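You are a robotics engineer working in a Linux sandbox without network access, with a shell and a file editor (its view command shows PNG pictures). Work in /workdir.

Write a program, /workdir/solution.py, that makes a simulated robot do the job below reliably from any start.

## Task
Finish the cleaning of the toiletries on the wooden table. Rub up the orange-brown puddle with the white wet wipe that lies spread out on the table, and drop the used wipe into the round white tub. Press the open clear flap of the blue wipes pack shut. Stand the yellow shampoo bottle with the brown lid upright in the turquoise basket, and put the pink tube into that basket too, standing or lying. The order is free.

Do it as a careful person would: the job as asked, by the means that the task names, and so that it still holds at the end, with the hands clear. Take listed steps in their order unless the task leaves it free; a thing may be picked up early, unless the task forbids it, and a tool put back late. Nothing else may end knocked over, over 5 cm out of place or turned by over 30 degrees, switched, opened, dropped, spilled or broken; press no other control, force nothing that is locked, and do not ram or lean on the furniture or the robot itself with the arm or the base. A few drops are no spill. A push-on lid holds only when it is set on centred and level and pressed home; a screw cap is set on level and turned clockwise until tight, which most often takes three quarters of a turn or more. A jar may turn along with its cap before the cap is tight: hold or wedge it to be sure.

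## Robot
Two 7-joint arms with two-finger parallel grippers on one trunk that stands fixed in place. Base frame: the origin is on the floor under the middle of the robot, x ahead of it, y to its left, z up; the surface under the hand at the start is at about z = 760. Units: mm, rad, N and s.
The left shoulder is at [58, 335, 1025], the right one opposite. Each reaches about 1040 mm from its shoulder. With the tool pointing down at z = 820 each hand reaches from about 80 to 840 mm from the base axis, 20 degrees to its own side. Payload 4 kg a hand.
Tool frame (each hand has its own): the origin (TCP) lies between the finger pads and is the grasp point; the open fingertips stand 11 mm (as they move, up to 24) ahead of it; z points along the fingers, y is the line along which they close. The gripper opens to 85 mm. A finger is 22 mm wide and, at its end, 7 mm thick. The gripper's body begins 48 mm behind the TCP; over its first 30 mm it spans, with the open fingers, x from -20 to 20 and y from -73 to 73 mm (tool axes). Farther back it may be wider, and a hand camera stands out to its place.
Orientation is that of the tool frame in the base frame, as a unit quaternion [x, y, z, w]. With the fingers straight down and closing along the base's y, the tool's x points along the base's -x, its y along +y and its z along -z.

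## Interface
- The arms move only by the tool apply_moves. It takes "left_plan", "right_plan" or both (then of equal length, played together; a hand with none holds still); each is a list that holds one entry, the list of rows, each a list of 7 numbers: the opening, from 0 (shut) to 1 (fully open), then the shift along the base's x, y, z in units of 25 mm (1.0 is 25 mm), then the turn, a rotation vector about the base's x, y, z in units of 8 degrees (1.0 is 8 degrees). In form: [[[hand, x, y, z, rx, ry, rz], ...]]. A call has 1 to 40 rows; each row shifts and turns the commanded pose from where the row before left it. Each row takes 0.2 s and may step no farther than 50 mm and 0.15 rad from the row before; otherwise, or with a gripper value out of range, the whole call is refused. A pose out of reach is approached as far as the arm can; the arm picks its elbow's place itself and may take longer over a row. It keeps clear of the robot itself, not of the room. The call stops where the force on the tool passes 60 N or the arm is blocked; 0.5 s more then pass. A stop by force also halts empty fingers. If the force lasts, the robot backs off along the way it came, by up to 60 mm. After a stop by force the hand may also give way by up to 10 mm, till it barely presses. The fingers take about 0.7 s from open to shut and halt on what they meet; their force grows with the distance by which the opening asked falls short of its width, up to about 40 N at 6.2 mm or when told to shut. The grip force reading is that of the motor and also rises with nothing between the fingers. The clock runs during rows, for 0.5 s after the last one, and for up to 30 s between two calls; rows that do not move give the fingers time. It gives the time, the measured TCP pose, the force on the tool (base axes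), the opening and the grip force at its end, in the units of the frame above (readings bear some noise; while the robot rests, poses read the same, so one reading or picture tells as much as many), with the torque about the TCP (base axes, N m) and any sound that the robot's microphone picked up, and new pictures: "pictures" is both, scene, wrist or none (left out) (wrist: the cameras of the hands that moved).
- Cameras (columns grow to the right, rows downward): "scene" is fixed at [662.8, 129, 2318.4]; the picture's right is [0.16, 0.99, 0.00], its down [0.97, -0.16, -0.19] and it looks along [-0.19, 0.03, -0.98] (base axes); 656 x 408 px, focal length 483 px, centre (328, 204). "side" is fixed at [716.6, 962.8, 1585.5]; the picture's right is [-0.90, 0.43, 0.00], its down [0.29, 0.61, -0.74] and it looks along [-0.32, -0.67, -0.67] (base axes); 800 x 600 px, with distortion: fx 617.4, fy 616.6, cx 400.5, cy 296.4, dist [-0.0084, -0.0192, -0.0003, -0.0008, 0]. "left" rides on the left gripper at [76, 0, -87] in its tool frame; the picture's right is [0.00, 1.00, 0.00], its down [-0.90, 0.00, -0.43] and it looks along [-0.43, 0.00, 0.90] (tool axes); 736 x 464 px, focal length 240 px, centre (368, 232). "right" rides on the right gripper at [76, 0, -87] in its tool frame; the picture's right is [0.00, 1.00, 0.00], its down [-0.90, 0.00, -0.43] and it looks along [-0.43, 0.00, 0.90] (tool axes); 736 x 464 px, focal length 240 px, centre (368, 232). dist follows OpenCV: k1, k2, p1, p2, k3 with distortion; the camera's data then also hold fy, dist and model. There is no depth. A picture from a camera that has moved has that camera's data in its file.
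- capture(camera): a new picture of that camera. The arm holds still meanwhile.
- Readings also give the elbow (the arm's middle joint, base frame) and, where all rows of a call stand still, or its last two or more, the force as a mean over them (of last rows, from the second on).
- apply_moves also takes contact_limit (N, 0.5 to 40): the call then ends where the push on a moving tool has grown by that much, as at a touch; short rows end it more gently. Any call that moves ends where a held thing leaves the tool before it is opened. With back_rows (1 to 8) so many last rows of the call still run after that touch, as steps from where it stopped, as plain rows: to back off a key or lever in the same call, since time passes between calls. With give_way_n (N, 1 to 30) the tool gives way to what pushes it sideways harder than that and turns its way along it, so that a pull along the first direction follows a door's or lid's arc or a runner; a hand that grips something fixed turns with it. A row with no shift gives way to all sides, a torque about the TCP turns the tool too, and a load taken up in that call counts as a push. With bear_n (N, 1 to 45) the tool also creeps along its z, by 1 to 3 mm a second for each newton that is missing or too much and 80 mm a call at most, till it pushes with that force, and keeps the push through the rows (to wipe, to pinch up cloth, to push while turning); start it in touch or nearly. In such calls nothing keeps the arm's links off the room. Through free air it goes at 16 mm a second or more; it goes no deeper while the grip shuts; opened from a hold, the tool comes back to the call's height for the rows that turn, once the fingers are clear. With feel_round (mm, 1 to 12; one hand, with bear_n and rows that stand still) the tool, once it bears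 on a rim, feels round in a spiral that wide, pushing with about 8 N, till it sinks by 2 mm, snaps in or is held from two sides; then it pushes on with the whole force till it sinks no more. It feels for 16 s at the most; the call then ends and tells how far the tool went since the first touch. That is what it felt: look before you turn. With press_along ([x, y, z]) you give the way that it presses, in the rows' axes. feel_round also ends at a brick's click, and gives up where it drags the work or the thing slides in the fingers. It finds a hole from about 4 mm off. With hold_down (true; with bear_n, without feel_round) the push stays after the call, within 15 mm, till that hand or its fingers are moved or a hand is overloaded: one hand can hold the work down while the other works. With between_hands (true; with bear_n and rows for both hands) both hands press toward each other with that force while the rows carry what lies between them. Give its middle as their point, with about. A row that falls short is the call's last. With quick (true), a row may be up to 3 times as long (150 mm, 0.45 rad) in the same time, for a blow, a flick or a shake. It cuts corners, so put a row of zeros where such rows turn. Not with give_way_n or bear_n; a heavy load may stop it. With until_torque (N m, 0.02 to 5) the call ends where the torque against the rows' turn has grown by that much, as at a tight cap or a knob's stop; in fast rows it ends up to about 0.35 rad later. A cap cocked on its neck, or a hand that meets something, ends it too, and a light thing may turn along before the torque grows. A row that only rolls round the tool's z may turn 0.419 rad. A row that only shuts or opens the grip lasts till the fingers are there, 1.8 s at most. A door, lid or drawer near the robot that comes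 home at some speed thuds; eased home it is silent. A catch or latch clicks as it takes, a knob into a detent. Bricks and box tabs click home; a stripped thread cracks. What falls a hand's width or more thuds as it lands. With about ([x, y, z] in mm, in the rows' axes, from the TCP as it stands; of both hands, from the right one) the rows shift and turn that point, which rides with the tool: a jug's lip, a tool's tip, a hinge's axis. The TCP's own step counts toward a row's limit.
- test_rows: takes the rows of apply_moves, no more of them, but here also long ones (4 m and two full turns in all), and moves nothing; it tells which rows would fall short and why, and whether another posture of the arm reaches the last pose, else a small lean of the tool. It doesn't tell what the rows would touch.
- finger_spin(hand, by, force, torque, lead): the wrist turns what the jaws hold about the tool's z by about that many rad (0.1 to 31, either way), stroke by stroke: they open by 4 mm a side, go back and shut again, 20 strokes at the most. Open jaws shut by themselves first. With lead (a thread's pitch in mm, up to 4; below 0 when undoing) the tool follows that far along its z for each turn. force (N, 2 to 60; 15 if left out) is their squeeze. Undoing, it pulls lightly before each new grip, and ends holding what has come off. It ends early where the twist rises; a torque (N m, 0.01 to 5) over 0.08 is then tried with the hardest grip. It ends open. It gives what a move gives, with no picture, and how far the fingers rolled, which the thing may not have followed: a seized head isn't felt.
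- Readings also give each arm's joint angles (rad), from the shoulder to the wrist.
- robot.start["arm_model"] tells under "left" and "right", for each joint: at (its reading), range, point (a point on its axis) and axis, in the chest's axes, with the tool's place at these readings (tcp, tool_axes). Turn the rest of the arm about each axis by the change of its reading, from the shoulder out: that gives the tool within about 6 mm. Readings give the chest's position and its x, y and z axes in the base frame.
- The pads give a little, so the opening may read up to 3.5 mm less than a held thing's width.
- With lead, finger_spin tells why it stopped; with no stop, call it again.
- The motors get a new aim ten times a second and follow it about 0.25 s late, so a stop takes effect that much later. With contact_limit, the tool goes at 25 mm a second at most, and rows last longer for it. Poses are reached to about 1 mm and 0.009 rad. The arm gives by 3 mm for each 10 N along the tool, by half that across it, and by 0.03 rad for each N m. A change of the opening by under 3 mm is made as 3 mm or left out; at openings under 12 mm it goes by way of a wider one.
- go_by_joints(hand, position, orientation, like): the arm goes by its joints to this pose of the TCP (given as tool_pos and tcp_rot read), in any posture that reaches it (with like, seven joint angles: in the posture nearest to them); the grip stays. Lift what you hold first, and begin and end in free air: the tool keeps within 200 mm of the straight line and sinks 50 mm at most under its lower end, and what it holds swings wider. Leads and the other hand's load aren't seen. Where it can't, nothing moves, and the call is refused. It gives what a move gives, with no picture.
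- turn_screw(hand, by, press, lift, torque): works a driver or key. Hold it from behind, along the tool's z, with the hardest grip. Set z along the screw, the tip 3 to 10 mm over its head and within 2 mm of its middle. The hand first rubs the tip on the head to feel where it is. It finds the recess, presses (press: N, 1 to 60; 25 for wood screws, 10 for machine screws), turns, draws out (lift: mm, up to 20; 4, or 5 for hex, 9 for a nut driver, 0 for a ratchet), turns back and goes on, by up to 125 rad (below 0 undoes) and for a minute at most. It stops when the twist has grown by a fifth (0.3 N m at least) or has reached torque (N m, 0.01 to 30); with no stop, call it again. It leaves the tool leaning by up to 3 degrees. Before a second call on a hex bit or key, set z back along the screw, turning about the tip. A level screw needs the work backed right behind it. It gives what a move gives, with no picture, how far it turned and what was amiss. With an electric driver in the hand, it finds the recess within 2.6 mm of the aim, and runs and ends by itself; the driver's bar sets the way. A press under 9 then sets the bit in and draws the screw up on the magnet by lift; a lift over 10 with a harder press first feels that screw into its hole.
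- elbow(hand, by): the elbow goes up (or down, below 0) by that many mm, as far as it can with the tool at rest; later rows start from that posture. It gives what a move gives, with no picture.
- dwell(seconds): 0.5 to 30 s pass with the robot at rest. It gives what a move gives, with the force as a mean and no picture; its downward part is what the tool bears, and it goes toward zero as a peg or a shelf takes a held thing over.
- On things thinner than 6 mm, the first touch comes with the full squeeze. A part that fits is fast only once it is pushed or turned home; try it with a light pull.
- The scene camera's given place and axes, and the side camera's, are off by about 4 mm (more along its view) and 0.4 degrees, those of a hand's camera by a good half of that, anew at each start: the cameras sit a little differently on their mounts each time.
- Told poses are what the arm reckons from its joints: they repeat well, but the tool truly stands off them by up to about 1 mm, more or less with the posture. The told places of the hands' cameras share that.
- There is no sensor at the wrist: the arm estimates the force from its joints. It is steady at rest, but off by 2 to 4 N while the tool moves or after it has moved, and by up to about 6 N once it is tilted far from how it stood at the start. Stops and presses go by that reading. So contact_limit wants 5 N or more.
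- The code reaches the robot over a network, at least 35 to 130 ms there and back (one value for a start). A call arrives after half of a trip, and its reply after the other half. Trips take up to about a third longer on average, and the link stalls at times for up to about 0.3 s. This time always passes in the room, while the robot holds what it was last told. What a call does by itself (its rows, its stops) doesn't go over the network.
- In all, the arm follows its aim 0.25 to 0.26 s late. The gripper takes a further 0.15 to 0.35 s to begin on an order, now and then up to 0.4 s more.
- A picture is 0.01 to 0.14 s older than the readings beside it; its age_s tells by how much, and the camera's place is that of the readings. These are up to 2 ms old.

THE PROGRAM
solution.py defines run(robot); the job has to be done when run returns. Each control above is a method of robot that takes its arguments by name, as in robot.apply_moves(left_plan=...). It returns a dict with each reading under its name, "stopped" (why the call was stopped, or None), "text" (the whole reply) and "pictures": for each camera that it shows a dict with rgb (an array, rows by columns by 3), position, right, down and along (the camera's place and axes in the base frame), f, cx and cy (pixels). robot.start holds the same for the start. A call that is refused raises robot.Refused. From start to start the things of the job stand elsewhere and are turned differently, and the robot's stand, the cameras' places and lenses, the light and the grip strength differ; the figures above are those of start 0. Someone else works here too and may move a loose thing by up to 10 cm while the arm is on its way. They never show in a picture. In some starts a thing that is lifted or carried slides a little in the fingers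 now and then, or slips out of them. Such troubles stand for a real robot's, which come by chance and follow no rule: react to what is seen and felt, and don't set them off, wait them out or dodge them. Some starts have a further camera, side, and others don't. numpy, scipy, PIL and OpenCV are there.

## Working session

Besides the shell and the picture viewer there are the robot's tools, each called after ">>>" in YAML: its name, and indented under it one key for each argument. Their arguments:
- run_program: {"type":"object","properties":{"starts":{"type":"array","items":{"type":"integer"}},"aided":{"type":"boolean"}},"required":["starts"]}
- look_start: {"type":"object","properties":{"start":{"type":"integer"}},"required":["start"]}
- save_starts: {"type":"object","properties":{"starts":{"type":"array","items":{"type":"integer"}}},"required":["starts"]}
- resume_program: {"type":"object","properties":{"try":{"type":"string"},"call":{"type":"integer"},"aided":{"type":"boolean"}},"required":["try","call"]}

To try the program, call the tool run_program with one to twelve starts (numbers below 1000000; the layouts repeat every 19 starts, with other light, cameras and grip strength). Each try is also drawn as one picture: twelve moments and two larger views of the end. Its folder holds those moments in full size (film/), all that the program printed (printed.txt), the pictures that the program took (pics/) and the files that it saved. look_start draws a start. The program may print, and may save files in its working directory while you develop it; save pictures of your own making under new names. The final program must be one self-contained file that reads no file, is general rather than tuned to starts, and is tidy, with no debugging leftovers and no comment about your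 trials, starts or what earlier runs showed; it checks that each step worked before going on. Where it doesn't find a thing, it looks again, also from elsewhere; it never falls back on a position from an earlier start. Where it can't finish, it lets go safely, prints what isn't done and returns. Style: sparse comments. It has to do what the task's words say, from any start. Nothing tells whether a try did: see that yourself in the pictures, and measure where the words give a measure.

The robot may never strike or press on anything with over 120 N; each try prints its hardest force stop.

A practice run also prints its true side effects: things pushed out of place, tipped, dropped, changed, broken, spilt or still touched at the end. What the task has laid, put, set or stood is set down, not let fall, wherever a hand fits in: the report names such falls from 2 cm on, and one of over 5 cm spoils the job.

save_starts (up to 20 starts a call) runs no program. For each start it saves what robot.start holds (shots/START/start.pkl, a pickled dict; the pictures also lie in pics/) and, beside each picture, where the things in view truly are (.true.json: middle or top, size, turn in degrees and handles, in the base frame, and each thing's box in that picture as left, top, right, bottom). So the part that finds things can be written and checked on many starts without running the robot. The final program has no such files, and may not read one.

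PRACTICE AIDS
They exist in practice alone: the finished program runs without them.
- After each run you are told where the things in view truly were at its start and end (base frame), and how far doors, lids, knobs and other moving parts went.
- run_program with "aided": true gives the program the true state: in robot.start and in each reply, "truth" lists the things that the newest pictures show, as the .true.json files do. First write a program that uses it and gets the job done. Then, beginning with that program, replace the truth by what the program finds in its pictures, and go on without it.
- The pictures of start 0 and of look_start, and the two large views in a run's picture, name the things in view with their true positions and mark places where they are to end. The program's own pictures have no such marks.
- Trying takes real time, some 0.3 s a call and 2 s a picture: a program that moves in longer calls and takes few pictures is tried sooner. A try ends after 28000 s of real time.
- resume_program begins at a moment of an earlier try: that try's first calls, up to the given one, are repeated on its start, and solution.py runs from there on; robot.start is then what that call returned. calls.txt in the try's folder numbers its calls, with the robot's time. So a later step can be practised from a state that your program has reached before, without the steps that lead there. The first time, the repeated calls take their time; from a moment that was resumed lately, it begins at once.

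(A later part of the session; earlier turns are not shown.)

```bash
cd /workdir; mkdir -p dev; cat > dev/summ.py <<'E'
import json,glob,pickle,sys,numpy as np
starts=[int(a) for a in sys.argv[1:]]
for s in starts:
    th={}
    for f in glob.glob(f'shots/{s}/pics/*.true.json'):
        for t in json.load(open(f))['things']:
            th[t['name']+(str(t.get('centre')) if t['name']=='bottle cap' else '')]=t
    st=pickle.load(open(f'shots/{s}/start.pkl','rb'))
    print('==',s,[c for c in ('scene','side','left','right') if c in st.get('pictures',st)], st['left_tool_pos'],st['right_tool_pos'],st['chest position'])
    for n in sorted(th):
        t=th[n]
        print('  ',n,{k:v for k,v in t.items() if k not in('name','box','own_corners','moves','shut_open')})
E
python3 dev/summ.py $(seq 0 19) | cut -c1-230
```

```text
== 0 ['scene', 'side', 'left', 'right'] [400.9, 225.3, 1134.6] [453.6, -76.0, 1112.1] [-0.2, -0.0, 1024.6]
   basket {'top': [569.0, 480.0, 764.0], 'size': [207.0, 129.0], 'yaw': -22.0}
   bottle cap[840.0, -97.0, 932.0] {'centre': [840.0, -97.0, 932.0], 'size': [32.0, 32.0, 30.0], 'yaw': -90.0, 'tilt': 0, 'foot_top_z': [916.0, 947.0]}
   bottle cap[854.0, -9.0, 920.0] {'centre': [854.0, -9.0, 920.0], 'size': [32.0, 32.0, 30.0], 'yaw': -88.0, 'tilt': 0, 'foot_top_z': [904.0, 935.0]}
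   face wash tube {'centre': [854.0, 272.0, 833.0], 'size': [58.0, 34.0, 125.0], 'yaw': -82.0, 'tilt': 180, 'foot_top_z': [770.0, 895.0]}
   plastic basket {'centre': [569.0, 480.0, 800.0], 'size': [262.0, 184.0, 80.0], 'yaw': -22.0, 'tilt': 0, 'foot_top_z': [760.0, 840.0]}
   shampoo bottle {'centre': [636.0, -201.0, 833.0], 'size': [69.0, 36.0, 147.0], 'yaw': -23.0, 'tilt': 0, 'foot_top_z': [760.0, 907.0]}
   shampoo bottle lid {'centre': [636.0, -201.0, 915.0], 'handles': [[629.0, -218.0, 906.0]], 'axis': [-0.92, 0.39, 0.0], 'pivot': [642.0, -186.0, 900.0], 'now': -0.0}
   waste tub {'centre': [305.0, 598.0, 813.0], 'size': [132.0, 129.0, 105.0], 'yaw': 102.0, 'tilt': 0, 'foot_top_z': [760.0, 865.0]}
   wet wipe {'centre': [371.0, 25.0, 761.0], 'corners': [[467.0, -1.0, 761.0], [451.0, 91.0, 760.0], [273.0, 61.0, 760.0], [289.0, -31.0, 761.0]], 'top_z': 762.0, 'lies_open': 0.66}
   wipes pack {'centre': [427.0, -204.0, 778.0], 'size': [273.0, 128.0, 36.0], 'yaw': -170.0, 'tilt': 0, 'foot_top_z': [760.0, 796.0]}
   wipes pack flap {'centre': [434.0, -246.0, 823.0], 'handles': [[437.0, -264.0, 853.0]], 'axis': [0.99, 0.17, 0.0], 'pivot': [432.0, -232.0, 797.0], 'now': 120.0}
== 1 ['scene', 'side', 'left', 'right'] [390.9, 242.1, 1125.7] [356.5, -119.9, 1150.0] [0.1, 0.0, 1024.7]
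   basket {'top': [598.0, 352.0, 764.0], 'size': [207.0, 129.0], 'yaw': 89.0}
   face wash tube {'centre': [854.0, 222.0, 833.0], 'size': [58.0, 34.0, 125.0], 'yaw': -82.0, 'tilt': 180, 'foot_top_z': [770.0, 895.0]}
   plastic basket {'centre': [598.0, 352.0, 800.0], 'size': [262.0, 184.0, 80.0], 'yaw': 89.0, 'tilt': 0, 'foot_top_z': [760.0, 840.0]}
   shampoo bottle {'centre': [521.0, 105.0, 833.0], 'size': [69.0, 36.0, 147.0], 'yaw': -2.0, 'tilt': 0, 'foot_top_z': [760.0, 907.0]}
   shampoo bottle lid {'centre': [521.0, 105.0, 915.0], 'handles': [[520.0, 87.0, 906.0]], 'axis': [-1.0, 0.04, 0.0], 'pivot': [522.0, 121.0, 900.0], 'now': -0.0}
   waste tub {'centre': [292.0, 428.0, 813.0], 'size': [132.0, 129.0, 105.0], 'yaw': 172.0, 'tilt': 0, 'foot_top_z': [760.0, 865.0]}
   wet wipe {'centre': [371.0, -25.0, 761.0], 'corners': [[467.0, -51.0, 761.0], [451.0, 41.0, 760.0], [273.0, 11.0, 760.0], [289.0, -81.0, 761.0]], 'top_z': 762.0, 'lies_open': 0.66}
   wipes pack {'centre': [427.0, -254.0, 778.0], 'size': [273.0, 128.0, 36.0], 'yaw': -170.0, 'tilt': 0, 'foot_top_z': [760.0, 796.0]}
   wipes pack flap {'centre': [434.0, -296.0, 823.0], 'handles': [[437.0, -314.0, 853.0]], 'axis': [0.99, 0.17, 0.0], 'pivot': [432.0, -282.0, 797.0], 'now': 120.0}
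== 2 ['scene', 'side', 'left', 'right'] [445.3, 311.6, 1107.8] [454.0, -74.8, 1088.2] [-0.1, 0.1, 1024.8]
   basket {'top': [699.0, 406.0, 764.0], 'size': [207.0, 129.0], 'yaw': -103.0}
   bottle cap[840.0, -97.0, 932.0] {'centre': [840.0, -97.0, 932.0], 'size': [32.0, 32.0, 30.0], 'yaw': -90.0, 'tilt': 0, 'foot_top_z': [916.0, 947.0]}
   bottle cap[854.0, -9.0, 920.0] {'centre': [854.0, -9.0, 920.0], 'size': [32.0, 32.0, 30.0], 'yaw': -88.0, 'tilt': 0, 'foot_top_z': [904.0, 935.0]}
   face wash tube {'centre': [854.0, 272.0, 833.0], 'size': [58.0, 34.0, 125.0], 'yaw': -82.0, 'tilt': 180, 'foot_top_z': [770.0, 895.0]}
   plastic basket {'centre': [699.0, 406.0, 800.0], 'size': [262.0, 184.0, 80.0], 'yaw': -103.0, 'tilt': 0, 'foot_top_z': [760.0, 840.0]}
   shampoo bottle {'centre': [701.0, 119.0, 833.0], 'size': [69.0, 36.0, 147.0], 'yaw': 84.0, 'tilt': 0, 'foot_top_z': [760.0, 907.0]}
   shampoo bottle lid {'centre': [701.0, 119.0, 915.0], 'handles': [[719.0, 117.0, 906.0]], 'axis': [-0.1, -1.0, 0.0], 'pivot': [685.0, 120.0, 900.0], 'now': -0.0}
   waste tub {'centre': [325.0, 514.0, 813.0], 'size': [132.0, 129.0, 105.0], 'yaw': -178.0, 'tilt': 0, 'foot_top_z': [760.0, 865.0]}
   wet wipe {'centre': [371.0, 25.0, 761.0], 'corners': [[467.0, -1.0, 761.0], [451.0, 91.0, 760.0], [273.0, 61.0, 760.0], [289.0, -31.0, 761.0]], 'top_z': 762.0, 'lies_open': 0.66}
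   wipes pack {'centre': [427.0, -204.0, 778.0], 'size': [273.0, 128.0, 36.0], 'yaw': -170.0, 'tilt': 0, 'foot_top_z': [760.0, 796.0]}
   wipes pack flap {'centre': [434.0, -246.0, 823.0], 'handles': [[437.0, -264.0, 853.0]], 'axis': [0.99, 0.17, 0.0], 'pivot': [432.0, -232.0, 797.0], 'now': 120.0}
== 3 ['scene', 'side', 'left', 'right'] [359.2, 111.1, 1161.0] [469.9, -273.7, 1097.2] [0.1, 0.2, 1024.9]
   basket {'top': [625.0, 188.0, 764.0], 'size': [207.0, 129.0], 'yaw': 63.0}
   body wash bottle lid {'centre': [838.0, -298.0, 889.0], 'handles': [[820.0, -298.0, 888.0]], 'axis': [-0.02, 1.0, 0.0], 'pivot': [856.0, -298.0, 877.0], 'now': -0.0}
   bottle cap[840.0, -197.0, 932.0] {'centre': [840.0, -197.0, 932.0], 'size': [32.0, 32.0, 30.0], 'yaw': -90.0, 'tilt': 0, 'foot_top_z': [916.0, 947.0]}
   face wash tube {'centre': [854.0, 172.0, 833.0], 'size': [58.0, 34.0, 125.0], 'yaw': -82.0, 'tilt': 180, 'foot_top_z': [770.0, 895.0]}
   plastic basket {'centre': [625.0, 188.0, 800.0], 'size': [262.0, 184.0, 80.0], 'yaw': 63.0, 'tilt': 0, 'foot_top_z': [760.0, 840.0]}
   shampoo bottle {'centre': [704.0, -226.0, 833.0], 'size': [69.0, 36.0, 147.0], 'yaw': -9.0, 'tilt': 0, 'foot_top_z': [760.0, 907.0]}
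   shampoo bottle lid {'centre': [704.0, -226.0, 915.0], 'handles': [[701.0, -244.0, 906.0]], 'axis': [-0.99, 0.16, 0.0], 'pivot': [707.0, -210.0, 900.0], 'now': -0.0}
   waste tub {'centre': [477.0, 482.0, 813.0], 'size': [132.0, 129.0, 105.0], 'yaw': -162.0, 'tilt': 0, 'foot_top_z': [760.0, 865.0]}
   wet wipe {'centre': [371.0, -75.0, 761.0], 'corners': [[467.0, -101.0, 761.0], [451.0, -9.0, 760.0], [273.0, -39.0, 760.0], [289.0, -131.0, 761.0]], 'top_z': 762.0, 'lies_open': 0.66}
   wipes pack {'centre': [427.0, -304.0, 778.0], 'size': [273.0, 128.0, 36.0], 'yaw': -170.0, 'tilt': 0, 'foot_top_z': [760.0, 796.0]}
   wipes pack flap {'centre': [434.0, -346.0, 823.0], 'handles': [[437.0, -364.0, 853.0]], 'axis': [0.99, 0.17, 0.0], 'pivot': [432.0, -332.0, 797.0], 'now': 120.0}
== 4 ['scene', 'side', 'left', 'right'] [405.4, 216.2, 1100.5] [353.0, -130.1, 1150.9] [-0.0, -0.1, 1024.9]
   basket {'top': [649.0, 352.0, 764.0], 'size': [207.0, 129.0], 'yaw': 44.0}
   face wash tube {'centre': [854.0, 172.0, 833.0], 'size': [58.0, 34.0, 125.0], 'yaw': -82.0, 'tilt': 180, 'foot_top_z': [770.0, 895.0]}
   plastic basket {'centre': [649.0, 352.0, 800.0], 'size': [262.0, 184.0, 80.0], 'yaw': 44.0, 'tilt': 0, 'foot_top_z': [760.0, 840.0]}
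   shampoo bottle {'centre': [586.0, -8.0, 833.0], 'size': [69.0, 36.0, 147.0], 'yaw': 3.0, 'tilt': 0, 'foot_top_z': [760.0, 907.0]}
   shampoo bottle lid {'centre': [586.0, -8.0, 915.0], 'handles': [[587.0, -26.0, 906.0]], 'axis': [-1.0, -0.06, 0.0], 'pivot': [585.0, 8.0, 900.0], 'now': -0.0}
   waste tub {'centre': [285.0, 510.0, 813.0], 'size': [132.0, 129.0, 105.0], 'yaw': 106.0, 'tilt': 0, 'foot_top_z': [760.0, 865.0]}
   wet wipe {'centre': [371.0, -75.0, 761.0], 'corners': [[467.0, -101.0, 761.0], [451.0, -9.0, 760.0], [273.0, -39.0, 760.0], [289.0, -131.0, 761.0]], 'top_z': 762.0, 'lies_open': 0.66}
   wipes pack {'centre': [427.0, -304.0, 778.0], 'size': [273.0, 128.0, 36.0], 'yaw': -170.0, 'tilt': 0, 'foot_top_z': [760.0, 796.0]}
   wipes pack flap {'centre': [434.0, -346.0, 823.0], 'handles': [[437.0, -364.0, 853.0]], 'axis': [0.99, 0.17, 0.0], 'pivot': [432.0, -332.0, 797.0], 'now': 120.0}
== 5 ['scene', 'side', 'left', 'right'] [379.9, 259.1, 1139.3] [451.6, -85.1, 1097.7] [0.1, 0.0, 1024.7]
   basket {'top': [630.0, 456.0, 764.0], 'size': [207.0, 129.0], 'yaw': -21.0}
   bottle cap[840.0, -97.0, 932.0] {'centre': [840.0, -97.0, 932.0], 'size': [32.0, 32.0, 30.0], 'yaw': -90.0, 'tilt': 0, 'foot_top_z': [916.0, 947.0]}
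   bottle cap[854.0, -9.0, 920.0] {'centre': [854.0, -9.0, 920.0], 'size': [32.0, 32.0, 30.0], 'yaw': -88.0, 'tilt': 0, 'foot_top_z': [904.0, 935.0]}
   face wash tube {'centre': [854.0, 272.0, 833.0], 'size': [58.0, 34.0, 125.0], 'yaw': -82.0, 'tilt': 180, 'foot_top_z': [770.0, 895.0]}
   plastic basket {'centre': [630.0, 456.0, 800.0], 'size': [262.0, 184.0, 80.0], 'yaw': -21.0, 'tilt': 0, 'foot_top_z': [760.0, 840.0]}
   shampoo bottle {'centre': [517.0, -62.0, 833.0], 'size': [69.0, 36.0, 147.0], 'yaw': 77.0, 'tilt': 0, 'foot_top_z': [760.0, 907.0]}
   shampoo bottle lid {'centre': [517.0, -62.0, 915.0], 'handles': [[535.0, -66.0, 906.0]], 'axis': [-0.22, -0.97, 0.0], 'pivot': [501.0, -58.0, 900.0], 'now': -0.0}
   waste tub {'centre': [309.0, 441.0, 813.0], 'size': [132.0, 129.0, 105.0], 'yaw': 90.0, 'tilt': 0, 'foot_top_z': [760.0, 865.0]}
   wet wipe {'centre': [371.0, 25.0, 761.0], 'corners': [[467.0, -1.0, 761.0], [451.0, 91.0, 760.0], [273.0, 61.0, 760.0], [289.0, -31.0, 761.0]], 'top_z': 762.0, 'lies_open': 0.66}
   wipes pack {'centre': [427.0, -204.0, 778.0], 'size': [273.0, 128.0, 36.0], 'yaw': -170.0, 'tilt': 0, 'foot_top_z': [760.0, 796.0]}
   wipes pack flap {'centre': [434.0, -246.0, 823.0], 'handles': [[437.0, -264.0, 853.0]], 'axis': [0.99, 0.17, 0.0], 'pivot': [432.0, -232.0, 797.0], 'now': 120.0}
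== 6 ['scene', 'side', 'left', 'right'] [422.3, 181.1, 1133.8] [437.5, -139.5, 1099.9] [-0.1, -0.0, 1024.9]
   basket {'top': [617.0, 230.0, 764.0], 'size': [207.0, 129.0], 'yaw': 113.0}
   bottle cap[840.0, -97.0, 932.0] {'centre': [840.0, -97.0, 932.0], 'size': [32.0, 32.0, 30.0], 'yaw': -90.0, 'tilt': 0, 'foot_top_z': [916.0, 947.0]}
   face wash tube {'centre': [854.0, 272.0, 833.0], 'size': [58.0, 34.0, 125.0], 'yaw': -82.0, 'tilt': 180, 'foot_top_z': [770.0, 895.0]}
   plastic basket {'centre': [617.0, 230.0, 800.0], 'size': [262.0, 184.0, 80.0], 'yaw': 113.0, 'tilt': 0, 'foot_top_z': [760.0, 840.0]}
   shampoo bottle {'centre': [638.0, -92.0, 833.0], 'size': [69.0, 36.0, 147.0], 'yaw': -124.0, 'tilt': 0, 'foot_top_z': [760.0, 907.0]}
   shampoo bottle lid {'centre': [638.0, -92.0, 915.0], 'handles': [[623.0, -82.0, 906.0]], 'axis': [0.56, 0.83, 0.0], 'pivot': [652.0, -101.0, 900.0], 'now': -0.0}
   waste tub {'centre': [515.0, 510.0, 813.0], 'size': [132.0, 129.0, 105.0], 'yaw': -148.0, 'tilt': 0, 'foot_top_z': [760.0, 865.0]}
   wet wipe {'centre': [371.0, 25.0, 761.0], 'corners': [[467.0, -1.0, 761.0], [451.0, 91.0, 760.0], [273.0, 61.0, 760.0], [289.0, -31.0, 761.0]], 'top_z': 762.0, 'lies_open': 0.66}
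   wipes pack {'centre': [427.0, -204.0, 778.0], 'size': [273.0, 128.0, 36.0], 'yaw': -170.0, 'tilt': 0, 'foot_top_z': [760.0, 796.0]}
   wipes pack flap {'centre': [434.0, -246.0, 823.0], 'handles': [[437.0, -264.0, 853.0]], 'axis': [0.99, 0.17, 0.0], 'pivot': [432.0, -232.0, 797.0], 'now': 120.0}
== 7 ['scene', 'side', 'left', 'right'] [401.8, 223.5, 1127.9] [446.5, -111.1, 1099.5] [0.0, 0.1, 1024.9]
   basket {'top': [671.0, 376.0, 764.0], 'size': [207.0, 129.0], 'yaw': 122.0}
   bottle cap[840.0, -97.0, 932.0] {'centre': [840.0, -97.0, 932.0], 'size': [32.0, 32.0, 30.0], 'yaw': -90.0, 'tilt': 0, 'foot_top_z': [916.0, 947.0]}
   face wash tube {'centre': [854.0, 272.0, 833.0], 'size': [58.0, 34.0, 125.0], 'yaw': -82.0, 'tilt': 180, 'foot_top_z': [770.0, 895.0]}
   plastic basket {'centre': [671.0, 376.0, 800.0], 'size': [262.0, 184.0, 80.0], 'yaw': 122.0, 'tilt': 0, 'foot_top_z': [760.0, 840.0]}
   shampoo bottle {'centre': [600.0, -36.0, 833.0], 'size': [69.0, 36.0, 147.0], 'yaw': -171.0, 'tilt': 0, 'foot_top_z': [760.0, 907.0]}
   shampoo bottle lid {'centre': [600.0, -36.0, 915.0], 'handles': [[597.0, -18.0, 906.0]], 'axis': [0.99, 0.16, 0.0], 'pivot': [603.0, -52.0, 900.0], 'now': -0.0}
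   waste tub {'centre': [393.0, 632.0, 813.0], 'size': [132.0, 129.0, 105.0], 'yaw': -154.0, 'tilt': 0, 'foot_top_z': [760.0, 865.0]}
   wet wipe {'centre': [371.0, 25.0, 761.0], 'corners': [[467.0, -1.0, 761.0], [451.0, 91.0, 760.0], [273.0, 61.0, 760.0], [289.0, -31.0, 761.0]], 'top_z': 762.0, 'lies_open': 0.66}
   wipes pack {'centre': [427.0, -204.0, 778.0], 'size': [273.0, 128.0, 36.0], 'yaw': -170.0, 'tilt': 0, 'foot_top_z': [760.0, 796.0]}
   wipes pack flap {'centre': [434.0, -246.0, 823.0], 'handles': [[437.0, -264.0, 853.0]], 'axis': [0.99, 0.17, 0.0], 'pivot': [432.0, -232.0, 797.0], 'now': 120.0}
== 8 ['scene', 'side', 'left', 'right'] [349.1, 140.2, 1170.3] [420.3, -186.5, 1093.1] [0.1, 0.1, 1024.8]
   basket {'top': [712.0, 213.0, 764.0], 'size': [207.0, 129.0], 'yaw': -93.0}
   face wash tube {'centre': [904.0, 222.0, 833.0], 'size': [58.0, 34.0, 125.0], 'yaw': -82.0, 'tilt': 180, 'foot_top_z': [770.0, 895.0]}
   plastic basket {'centre': [712.0, 213.0, 800.0], 'size': [262.0, 184.0, 80.0], 'yaw': -93.0, 'tilt': 0, 'foot_top_z': [760.0, 840.0]}
   shampoo bottle {'centre': [762.0, -231.0, 833.0], 'size': [69.0, 36.0, 147.0], 'yaw': -106.0, 'tilt': 0, 'foot_top_z': [760.0, 907.0]}
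   shampoo bottle lid {'centre': [762.0, -231.0, 915.0], 'handles': [[745.0, -226.0, 906.0]], 'axis': [0.28, 0.96, 0.0], 'pivot': [778.0, -236.0, 900.0], 'now': -0.0}
   waste tub {'centre': [407.0, 417.0, 813.0], 'size': [132.0, 129.0, 105.0], 'yaw': -134.0, 'tilt': 0, 'foot_top_z': [760.0, 865.0]}
   wet wipe {'centre': [421.0, -25.0, 761.0], 'corners': [[517.0, -51.0, 761.0], [501.0, 41.0, 760.0], [323.0, 11.0, 760.0], [339.0, -81.0, 761.0]], 'top_z': 762.0, 'lies_open': 0.66}
   wipes pack {'centre': [477.0, -254.0, 778.0], 'size': [273.0, 128.0, 36.0], 'yaw': -170.0, 'tilt': 0, 'foot_top_z': [760.0, 796.0]}
   wipes pack flap {'centre': [484.0, -296.0, 823.0], 'handles': [[487.0, -314.0, 853.0]], 'axis': [0.99, 0.17, 0.0], 'pivot': [482.0, -282.0, 797.0], 'now': 120.0}
== 9 ['scene', 'side', 'left', 'right'] [418.4, 190.2, 1115.4] [351.4, -133.2, 1161.6] [-0.1, 0.0, 1024.9]
   basket {'top': [574.0, 156.0, 764.0], 'size': [207.0, 129.0], 'yaw': 91.0}
   face wash tube {'centre': [854.0, 222.0, 833.0], 'size': [58.0, 34.0, 125.0], 'yaw': -82.0, 'tilt': 180, 'foot_top_z': [770.0, 895.0]}
   plastic basket {'centre': [574.0, 156.0, 800.0], 'size': [262.0, 184.0, 80.0], 'yaw': 91.0, 'tilt': 0, 'foot_top_z': [760.0, 840.0]}
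   shampoo bottle {'centre': [679.0, -118.0, 833.0], 'size': [69.0, 36.0, 147.0], 'yaw': 40.0, 'tilt': 0, 'foot_top_z': [760.0, 907.0]}
   shampoo bottle lid {'centre': [679.0, -118.0, 915.0], 'handles': [[691.0, -132.0, 906.0]], 'axis': [-0.76, -0.65, 0.0], 'pivot': [668.0, -106.0, 900.0], 'now': -0.0}
   waste tub {'centre': [440.0, 490.0, 813.0], 'size': [132.0, 129.0, 105.0], 'yaw': -106.0, 'tilt': 0, 'foot_top_z': [760.0, 865.0]}
   wet wipe {'centre': [371.0, -25.0, 761.0], 'corners': [[467.0, -51.0, 761.0], [451.0, 41.0, 760.0], [273.0, 11.0, 760.0], [289.0, -81.0, 761.0]], 'top_z': 762.0, 'lies_open': 0.66}
   wipes pack {'centre': [427.0, -254.0, 778.0], 'size': [273.0, 128.0, 36.0], 'yaw': -170.0, 'tilt': 0, 'foot_top_z': [760.0, 796.0]}
   wipes pack flap {'centre': [434.0, -296.0, 823.0], 'handles': [[437.0, -314.0, 853.0]], 'axis': [0.99, 0.17, 0.0], 'pivot': [432.0, -282.0, 797.0], 'now': 120.0}
== 10 ['scene', 'side', 'left', 'right'] [381.7, 256.6, 1167.5] [367.9, -78.1, 1174.4] [-0.0, 0.0, 1024.7]
   basket {'top': [680.0, 438.0, 764.0], 'size': [207.0, 129.0], 'yaw': -158.0}
   face wash tube {'centre': [904.0, 272.0, 833.0], 'size': [58.0, 34.0, 125.0], 'yaw': -82.0, 'tilt': 180, 'foot_top_z': [770.0, 895.0]}
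   plastic basket {'centre': [680.0, 438.0, 800.0], 'size': [262.0, 184.0, 80.0], 'yaw': -158.0, 'tilt': 0, 'foot_top_z': [760.0, 840.0]}
   shampoo bottle {'centre': [618.0, 58.0, 833.0], 'size': [69.0, 36.0, 147.0], 'yaw': -41.0, 'tilt': 0, 'foot_top_z': [760.0, 907.0]}
   shampoo bottle lid {'centre': [618.0, 58.0, 915.0], 'handles': [[606.0, 44.0, 906.0]], 'axis': [-0.75, 0.66, 0.0], 'pivot': [629.0, 70.0, 900.0], 'now': -0.0}
   waste tub {'centre': [342.0, 377.0, 813.0], 'size': [132.0, 129.0, 105.0], 'yaw': -72.0, 'tilt': 0, 'foot_top_z': [760.0, 865.0]}
   wet wipe {'centre': [421.0, 25.0, 761.0], 'corners': [[517.0, -1.0, 761.0], [501.0, 91.0, 760.0], [323.0, 61.0, 760.0], [339.0, -31.0, 761.0]], 'top_z': 762.0, 'lies_open': 0.66}
   wipes pack {'centre': [477.0, -204.0, 778.0], 'size': [273.0, 128.0, 36.0], 'yaw': -170.0, 'tilt': 0, 'foot_top_z': [760.0, 796.0]}
   wipes pack flap {'centre': [484.0, -246.0, 823.0], 'handles': [[487.0, -264.0, 853.0]], 'axis': [0.99, 0.17, 0.0], 'pivot': [482.0, -232.0, 797.0], 'now': 120.0}
== 11 ['scene', 'side', 'left', 'right'] [437.9, 139.8, 1093.8] [425.9, -172.6, 1116.1] [-0.1, -0.1, 1024.6]
   basket {'top': [686.0, 202.0, 764.0], 'size': [207.0, 129.0], 'yaw': -18.0}
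   face wash tube {'centre': [904.0, 172.0, 833.0], 'size': [58.0, 34.0, 125.0], 'yaw': -82.0, 'tilt': 180, 'foot_top_z': [770.0, 895.0]}
   plastic basket {'centre': [686.0, 202.0, 800.0], 'size': [262.0, 184.0, 80.0], 'yaw': -18.0, 'tilt': 0, 'foot_top_z': [760.0, 840.0]}
   shampoo bottle {'centre': [603.0, -150.0, 833.0], 'size': [69.0, 36.0, 147.0], 'yaw': -4.0, 'tilt': 0, 'foot_top_z': [760.0, 907.0]}
   shampoo bottle lid {'centre': [603.0, -150.0, 915.0], 'handles': [[602.0, -168.0, 906.0]], 'axis': [-1.0, 0.07, 0.0], 'pivot': [604.0, -134.0, 900.0], 'now': -0.0}
   waste tub {'centre': [538.0, 446.0, 813.0], 'size': [132.0, 129.0, 105.0], 'yaw': 55.0, 'tilt': 0, 'foot_top_z': [760.0, 865.0]}
   wet wipe {'centre': [421.0, -75.0, 761.0], 'corners': [[517.0, -101.0, 761.0], [501.0, -9.0, 760.0], [323.0, -39.0, 760.0], [339.0, -131.0, 761.0]], 'top_z': 762.0, 'lies_open': 0.66}
   wipes pack {'centre': [477.0, -304.0, 778.0], 'size': [273.0, 128.0, 36.0], 'yaw': -170.0, 'tilt': 0, 'foot_top_z': [760.0, 796.0]}
   wipes pack flap {'centre': [484.0, -346.0, 823.0], 'handles': [[487.0, -364.0, 853.0]], 'axis': [0.99, 0.17, 0.0], 'pivot': [482.0, -332.0, 797.0], 'now': 120.0}
== 12 ['scene', 'side', 'left', 'right'] [356.7, 118.9, 1176.6] [421.8, -183.0, 1092.9] [0.0, 0.1, 1024.7]
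   basket {'top': [681.0, 178.0, 764.0], 'size': [207.0, 129.0], 'yaw': 111.0}
   face wash tube {'centre': [904.0, 222.0, 833.0], 'size': [58.0, 34.0, 125.0], 'yaw': -82.0, 'tilt': 180, 'foot_top_z': [770.0, 895.0]}
   plastic basket {'centre': [681.0, 178.0, 800.0], 'size': [262.0, 184.0, 80.0], 'yaw': 111.0, 'tilt': 0, 'foot_top_z': [760.0, 840.0]}
   shampoo bottle {'centre': [714.0, -120.0, 833.0], 'size': [69.0, 36.0, 147.0], 'yaw': -57.0, 'tilt': 0, 'foot_top_z': [760.0, 907.0]}
   shampoo bottle lid {'centre': [714.0, -120.0, 915.0], 'handles': [[699.0, -130.0, 906.0]], 'axis': [-0.54, 0.84, 0.0], 'pivot': [728.0, -111.0, 900.0], 'now': -0.0}
   waste tub {'centre': [355.0, 297.0, 813.0], 'size': [132.0, 129.0, 105.0], 'yaw': -7.0, 'tilt': 0, 'foot_top_z': [760.0, 865.0]}
   wet wipe {'centre': [421.0, -25.0, 761.0], 'corners': [[517.0, -51.0, 761.0], [501.0, 41.0, 760.0], [323.0, 11.0, 760.0], [339.0, -81.0, 761.0]], 'top_z': 762.0, 'lies_open': 0.66}
   wipes pack {'centre': [477.0, -254.0, 778.0], 'size': [273.0, 128.0, 36.0], 'yaw': -170.0, 'tilt': 0, 'foot_top_z': [760.0, 796.0]}
   wipes pack flap {'centre': [484.0, -296.0, 823.0], 'handles': [[487.0, -314.0, 853.0]], 'axis': [0.99, 0.17, 0.0], 'pivot': [482.0, -282.0, 797.0], 'now': 120.0}
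== 13 ['scene', 'side', 'left', 'right'] [360.9, 106.0, 1147.7] [384.1, -253.3, 1181.3] [0.1, 0.1, 1024.8]
   basket {'top': [639.0, 65.0, 764.0], 'size': [207.0, 129.0], 'yaw': -169.0}
   face wash tube {'centre': [854.0, 122.0, 833.0], 'size': [58.0, 34.0, 125.0], 'yaw': -82.0, 'tilt': 180, 'foot_top_z': [770.0, 895.0]}
   plastic basket {'centre': [639.0, 65.0, 800.0], 'size': [262.0, 184.0, 80.0], 'yaw': -169.0, 'tilt': 0, 'foot_top_z': [760.0, 840.0]}
   shampoo bottle {'centre': [611.0, -120.0, 833.0], 'size': [69.0, 36.0, 147.0], 'yaw': 57.0, 'tilt': 0, 'foot_top_z': [760.0, 907.0]}
   shampoo bottle lid {'centre': [611.0, -120.0, 915.0], 'handles': [[626.0, -130.0, 906.0]], 'axis': [-0.54, -0.84, 0.0], 'pivot': [597.0, -111.0, 900.0], 'now': -0.0}
   waste tub {'centre': [465.0, 361.0, 813.0], 'size': [132.0, 129.0, 105.0], 'yaw': -33.0, 'tilt': 0, 'foot_top_z': [760.0, 865.0]}
   wet wipe {'centre': [371.0, -125.0, 761.0], 'corners': [[467.0, -151.0, 761.0], [451.0, -59.0, 760.0], [273.0, -89.0, 760.0], [289.0, -181.0, 761.0]], 'top_z': 762.0, 'lies_open': 0.66}
   wipes pack {'centre': [427.0, -354.0, 778.0], 'size': [273.0, 128.0, 36.0], 'yaw': -170.0, 'tilt': 0, 'foot_top_z': [760.0, 796.0]}
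   wipes pack flap {'centre': [434.0, -396.0, 823.0], 'handles': [[437.0, -414.0, 853.0]], 'axis': [0.99, 0.17, 0.0], 'pivot': [432.0, -382.0, 797.0], 'now': 120.0}
== 14 ['scene', 'side', 'left', 'right'] [425.2, 175.1, 1102.0] [434.4, -149.8, 1131.4] [-0.2, -0.0, 1024.9]
   basket {'top': [678.0, 317.0, 764.0], 'size': [207.0, 129.0], 'yaw': 108.0}
   face wash tube {'centre': [854.0, 222.0, 833.0], 'size': [58.0, 34.0, 125.0], 'yaw': -82.0, 'tilt': 180, 'foot_top_z': [770.0, 895.0]}
   plastic basket {'centre': [678.0, 317.0, 800.0], 'size': [262.0, 184.0, 80.0], 'yaw': 108.0, 'tilt': 0, 'foot_top_z': [760.0, 840.0]}
   shampoo bottle {'centre': [629.0, -5.0, 833.0], 'size': [69.0, 36.0, 147.0], 'yaw': -168.0, 'tilt': 0, 'foot_top_z': [760.0, 907.0]}
   shampoo bottle lid {'centre': [629.0, -5.0, 915.0], 'handles': [[625.0, 13.0, 906.0]], 'axis': [0.98, 0.2, 0.0], 'pivot': [632.0, -21.0, 900.0], 'now': -0.0}
   waste tub {'centre': [393.0, 419.0, 813.0], 'size': [132.0, 129.0, 105.0], 'yaw': 73.0, 'tilt': 0, 'foot_top_z': [760.0, 865.0]}
   wet wipe {'centre': [371.0, -25.0, 761.0], 'corners': [[467.0, -51.0, 761.0], [451.0, 41.0, 760.0], [273.0, 11.0, 760.0], [289.0, -81.0, 761.0]], 'top_z': 762.0, 'lies_open': 0.66}
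   wipes pack {'centre': [427.0, -254.0, 778.0], 'size': [273.0, 128.0, 36.0], 'yaw': -170.0, 'tilt': 0, 'foot_top_z': [760.0, 796.0]}
   wipes pack flap {'centre': [434.0, -296.0, 823.0], 'handles': [[437.0, -314.0, 853.0]], 'axis': [0.99, 0.17, 0.0], 'pivot': [432.0, -282.0, 797.0], 'now': 120.0}
== 15 ['scene', 'side', 'left', 'right'] [440.3, 132.2, 1124.7] [429.6, -164.6, 1089.2] [0.1, 0.1, 1024.8]
   basket {'top': [658.0, 194.0, 764.0], 'size': [207.0, 129.0], 'yaw': 103.0}
   bottle cap[840.0, -197.0, 932.0] {'centre': [840.0, -197.0, 932.0], 'size': [32.0, 32.0, 30.0], 'yaw': -90.0, 'tilt': 0, 'foot_top_z': [916.0, 947.0]}
   face wash tube {'centre': [853.0, 172.0, 833.0], 'size': [58.0, 34.0, 125.0], 'yaw': -82.0, 'tilt': 180, 'foot_top_z': [770.0, 895.0]}
   plastic basket {'centre': [658.0, 194.0, 800.0], 'size': [262.0, 184.0, 80.0], 'yaw': 103.0, 'tilt': 0, 'foot_top_z': [760.0, 840.0]}
   shampoo bottle {'centre': [615.0, -46.0, 833.0], 'size': [69.0, 36.0, 147.0], 'yaw': -58.0, 'tilt': 0, 'foot_top_z': [760.0, 907.0]}
   shampoo bottle lid {'centre': [615.0, -46.0, 915.0], 'handles': [[600.0, -56.0, 906.0]], 'axis': [-0.53, 0.85, 0.0], 'pivot': [629.0, -37.0, 900.0], 'now': -0.0}
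   waste tub {'centre': [403.0, 392.0, 813.0], 'size': [132.0, 129.0, 105.0], 'yaw': 160.0, 'tilt': 0, 'foot_top_z': [760.0, 865.0]}
   wet wipe {'centre': [371.0, -75.0, 761.0], 'corners': [[467.0, -101.0, 761.0], [451.0, -9.0, 760.0], [273.0, -39.0, 760.0], [289.0, -131.0, 761.0]], 'top_z': 762.0, 'lies_open': 0.66}
   wipes pack {'centre': [427.0, -303.0, 778.0], 'size': [273.0, 128.0, 36.0], 'yaw': -170.0, 'tilt': 0, 'foot_top_z': [760.0, 796.0]}
   wipes pack flap {'centre': [434.0, -346.0, 823.0], 'handles': [[437.0, -364.0, 853.0]], 'axis': [0.99, 0.17, 0.0], 'pivot': [432.0, -332.0, 797.0], 'now': 120.0}
== 16 ['scene', 'side', 'left', 'right'] [434.9, 150.0, 1120.4] [417.6, -192.5, 1126.9] [-0.3, -0.1, 1024.7]
   basket {'top': [608.0, 364.0, 764.0], 'size': [207.0, 129.0], 'yaw': -112.0}
   face wash tube {'centre': [854.0, 172.0, 833.0], 'size': [58.0, 34.0, 125.0], 'yaw': -82.0, 'tilt': 180, 'foot_top_z': [770.0, 895.0]}
   plastic basket {'centre': [608.0, 364.0, 800.0], 'size': [262.0, 184.0, 80.0], 'yaw': -112.0, 'tilt': 0, 'foot_top_z': [760.0, 840.0]}
   shampoo bottle {'centre': [576.0, -112.0, 833.0], 'size': [69.0, 36.0, 147.0], 'yaw': -164.0, 'tilt': 0, 'foot_top_z': [760.0, 907.0]}
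   shampoo bottle lid {'centre': [576.0, -112.0, 915.0], 'handles': [[571.0, -95.0, 906.0]], 'axis': [0.96, 0.27, 0.0], 'pivot': [580.0, -128.0, 900.0], 'now': -0.0}
   waste tub {'centre': [260.0, 443.0, 813.0], 'size': [132.0, 129.0, 105.0], 'yaw': 90.0, 'tilt': 0, 'foot_top_z': [760.0, 865.0]}
   wet wipe {'centre': [371.0, -75.0, 761.0], 'corners': [[467.0, -101.0, 761.0], [451.0, -9.0, 760.0], [273.0, -39.0, 760.0], [289.0, -131.0, 761.0]], 'top_z': 762.0, 'lies_open': 0.66}
   wipes pack {'centre': [427.0, -304.0, 778.0], 'size': [273.0, 128.0, 36.0], 'yaw': -170.0, 'tilt': 0, 'foot_top_z': [760.0, 796.0]}
   wipes pack flap {'centre': [434.0, -346.0, 823.0], 'handles': [[437.0, -364.0, 853.0]], 'axis': [0.99, 0.17, 0.0], 'pivot': [432.0, -332.0, 797.0], 'now': 120.0}
== 17 ['scene', 'side', 'left', 'right'] [421.4, 184.3, 1114.7] [345.6, -146.9, 1180.5] [0.0, -0.1, 1024.8]
   basket {'top': [637.0, 313.0, 764.0], 'size': [207.0, 129.0], 'yaw': 62.0}
   face wash tube {'centre': [854.0, 222.0, 833.0], 'size': [58.0, 34.0, 125.0], 'yaw': -82.0, 'tilt': 180, 'foot_top_z': [770.0, 895.0]}
   plastic basket {'centre': [637.0, 313.0, 800.0], 'size': [262.0, 184.0, 80.0], 'yaw': 62.0, 'tilt': 0, 'foot_top_z': [760.0, 840.0]}
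   shampoo bottle {'centre': [578.0, 103.0, 833.0], 'size': [69.0, 36.0, 147.0], 'yaw': -91.0, 'tilt': 0, 'foot_top_z': [760.0, 907.0]}
   shampoo bottle lid {'centre': [578.0, 103.0, 915.0], 'handles': [[560.0, 103.0, 906.0]], 'axis': [0.01, 1.0, 0.0], 'pivot': [595.0, 103.0, 900.0], 'now': -0.0}
   waste tub {'centre': [322.0, 283.0, 813.0], 'size': [132.0, 129.0, 105.0], 'yaw': 89.0, 'tilt': 0, 'foot_top_z': [760.0, 865.0]}
   wet wipe {'centre': [371.0, -25.0, 761.0], 'corners': [[467.0, -51.0, 761.0], [451.0, 41.0, 760.0], [273.0, 11.0, 760.0], [289.0, -81.0, 761.0]], 'top_z': 762.0, 'lies_open': 0.66}
   wipes pack {'centre': [427.0, -254.0, 778.0], 'size': [273.0, 128.0, 36.0], 'yaw': -170.0, 'tilt': 0, 'foot_top_z': [760.0, 796.0]}
   wipes pack flap {'centre': [434.0, -296.0, 823.0], 'handles': [[437.0, -314.0, 853.0]], 'axis': [0.99, 0.17, 0.0], 'pivot': [432.0, -282.0, 797.0], 'now': 120.0}
== 18 ['scene', 'side', 'left', 'right'] [417.2, 191.6, 1113.3] [440.6, -131.2, 1103.7] [0.0, -0.0, 1024.8]
   basket {'top': [474.0, 332.0, 764.0], 'size': [207.0, 129.0], 'yaw': 4.0}
   bottle cap[840.0, -147.0, 932.0] {'centre': [840.0, -147.0, 932.0], 'size': [32.0, 32.0, 30.0], 'yaw': -90.0, 'tilt': 0, 'foot_top_z': [916.0, 947.0]}
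   face wash tube {'centre': [854.0, 222.0, 833.0], 'size': [58.0, 34.0, 125.0], 'yaw': -82.0, 'tilt': 180, 'foot_top_z': [770.0, 895.0]}
   plastic basket {'centre': [474.0, 332.0, 800.0], 'size': [262.0, 184.0, 80.0], 'yaw': 4.0, 'tilt': 0, 'foot_top_z': [760.0, 840.0]}
   shampoo bottle {'centre': [519.0, -58.0, 833.0], 'size': [69.0, 36.0, 147.0], 'yaw': -135.0, 'tilt': 0, 'foot_top_z': [760.0, 907.0]}
   shampoo bottle lid {'centre': [519.0, -58.0, 915.0], 'handles': [[506.0, -45.0, 906.0]], 'axis': [0.7, 0.71, 0.0], 'pivot': [531.0, -70.0, 900.0], 'now': -0.0}
   waste tub {'centre': [343.0, 559.0, 813.0], 'size': [132.0, 129.0, 105.0], 'yaw': -14.0, 'tilt': 0, 'foot_top_z': [760.0, 865.0]}
   wet wipe {'centre': [371.0, -25.0, 761.0], 'corners': [[467.0, -51.0, 761.0], [451.0, 41.0, 760.0], [273.0, 11.0, 760.0], [289.0, -81.0, 761.0]], 'top_z': 762.0, 'lies_open': 0.66}
   wipes pack {'centre': [427.0, -254.0, 778.0], 'size': [273.0, 128.0, 36.0], 'yaw': -170.0, 'tilt': 0, 'foot_top_z': [760.0, 796.0]}
   wipes pack flap {'centre': [434.0, -296.0, 823.0], 'handles': [[437.0, -314.0, 853.0]], 'axis': [0.99, 0.17, 0.0], 'pivot': [432.0, -282.0, 797.0], 'now': 120.0}
== 19 ['scene', 'side', 'left', 'right'] [395.6, 234.5, 1166.0] [439.3, -136.3, 1085.1] [0.1, 0.2, 1024.9]
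   basket {'top': [569.0, 480.0, 764.0], 'size': [207.0, 129.0], 'yaw': -22.0}
   body wash bottle lid {'centre': [838.0, -198.0, 889.0], 'handles': [[820.0, -198.0, 888.0]], 'axis': [-0.02, 1.0, 0.0], 'pivot': [856.0, -198.0, 877.0], 'now': -0.0}
   bottle cap[840.0, -97.0, 932.0] {'centre': [840.0, -97.0, 932.0], 'size': [32.0, 32.0, 30.0], 'yaw': -90.0, 'tilt': 0, 'foot_top_z': [916.0, 947.0]}
   face wash tube {'centre': [854.0, 272.0, 833.0], 'size': [58.0, 34.0, 125.0], 'yaw': -82.0, 'tilt': 180, 'foot_top_z': [770.0, 895.0]}
   plastic basket {'centre': [569.0, 480.0, 800.0], 'size': [262.0, 184.0, 80.0], 'yaw': -22.0, 'tilt': 0, 'foot_top_z': [760.0, 840.0]}
   shampoo bottle {'centre': [636.0, -201.0, 833.0], 'size': [69.0, 36.0, 147.0], 'yaw': -23.0, 'tilt': 0, 'foot_top_z': [760.0, 907.0]}
   shampoo bottle lid {'centre': [636.0, -201.0, 915.0], 'handles': [[629.0, -218.0, 906.0]], 'axis': [-0.92, 0.39, 0.0], 'pivot': [642.0, -186.0, 900.0], 'now': -0.0}
   waste tub {'centre': [305.0, 598.0, 813.0], 'size': [132.0, 129.0, 105.0], 'yaw': 102.0, 'tilt': 0, 'foot_top_z': [760.0, 865.0]}
   wet wipe {'centre': [371.0, 25.0, 761.0], 'corners': [[467.0, -1.0, 761.0], [451.0, 91.0, 760.0], [273.0, 61.0, 760.0], [289.0, -31.0, 761.0]], 'top_z': 762.0, 'lies_open': 0.66}
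   wipes pack {'centre': [427.0, -204.0, 778.0], 'size': [273.0, 128.0, 36.0], 'yaw': -170.0, 'tilt': 0, 'foot_top_z': [760.0, 796.0]}
   wipes pack flap {'centre': [434.0, -246.0, 823.0], 'handles': [[437.0, -264.0, 853.0]], 'axis': [0.99, 0.17, 0.0], 'pivot': [432.0, -232.0, 797.0], 'now': 120.0}
```

```bash
cd /workdir; cat > dev/mont.py <<'E'
import sys,cv2,numpy as np
def mont(files,cols,out,scale=1.0,labels=None):
    ims=[]
    for i,f in enumerate(files):
        im=cv2.imread(f) if isinstance(f,str) else f
        if im is None: continue
        im=cv2.resize(im,None,fx=scale,fy=scale,interpolation=cv2.INTER_AREA if scale<1 else cv2.INTER_CUBIC)
        lab=labels[i] if labels else (f if isinstance(f,str) else str(i))
        cv2.putText(im,lab[-40:],(4,14),0,0.45,(0,255,255),1)
        ims.append(im)
    h=max(i.shape[0] for i in ims); w=max(i.shape[1] for i in ims)
    rows=(len(ims)+cols-1)//cols
    M=np.zeros((rows*h,cols*w,3),np.uint8)
    for k,im in enumerate(ims):
        r,c=divmod(k,cols); M[r*h:r*h+im.shape[0],c*w:c*w+im.shape[1]]=im
    cv2.imwrite(out,M)
if __name__=='__main__':
    mont(sys.argv[4:],int(sys.argv[2]),sys.argv[1],float(sys.argv[3]))
E
python3 dev/mont.py dev/m1.png 3 1 $(for i in $(seq 0 8); do echo shots/$i/pics/000_scene.png; done); python3 dev/mont.py dev/m2.png 3 1 $(for i in $(seq 9 19); do echo shots/$i/pics/000_scene.png; done)
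```

```text
(no output)
```

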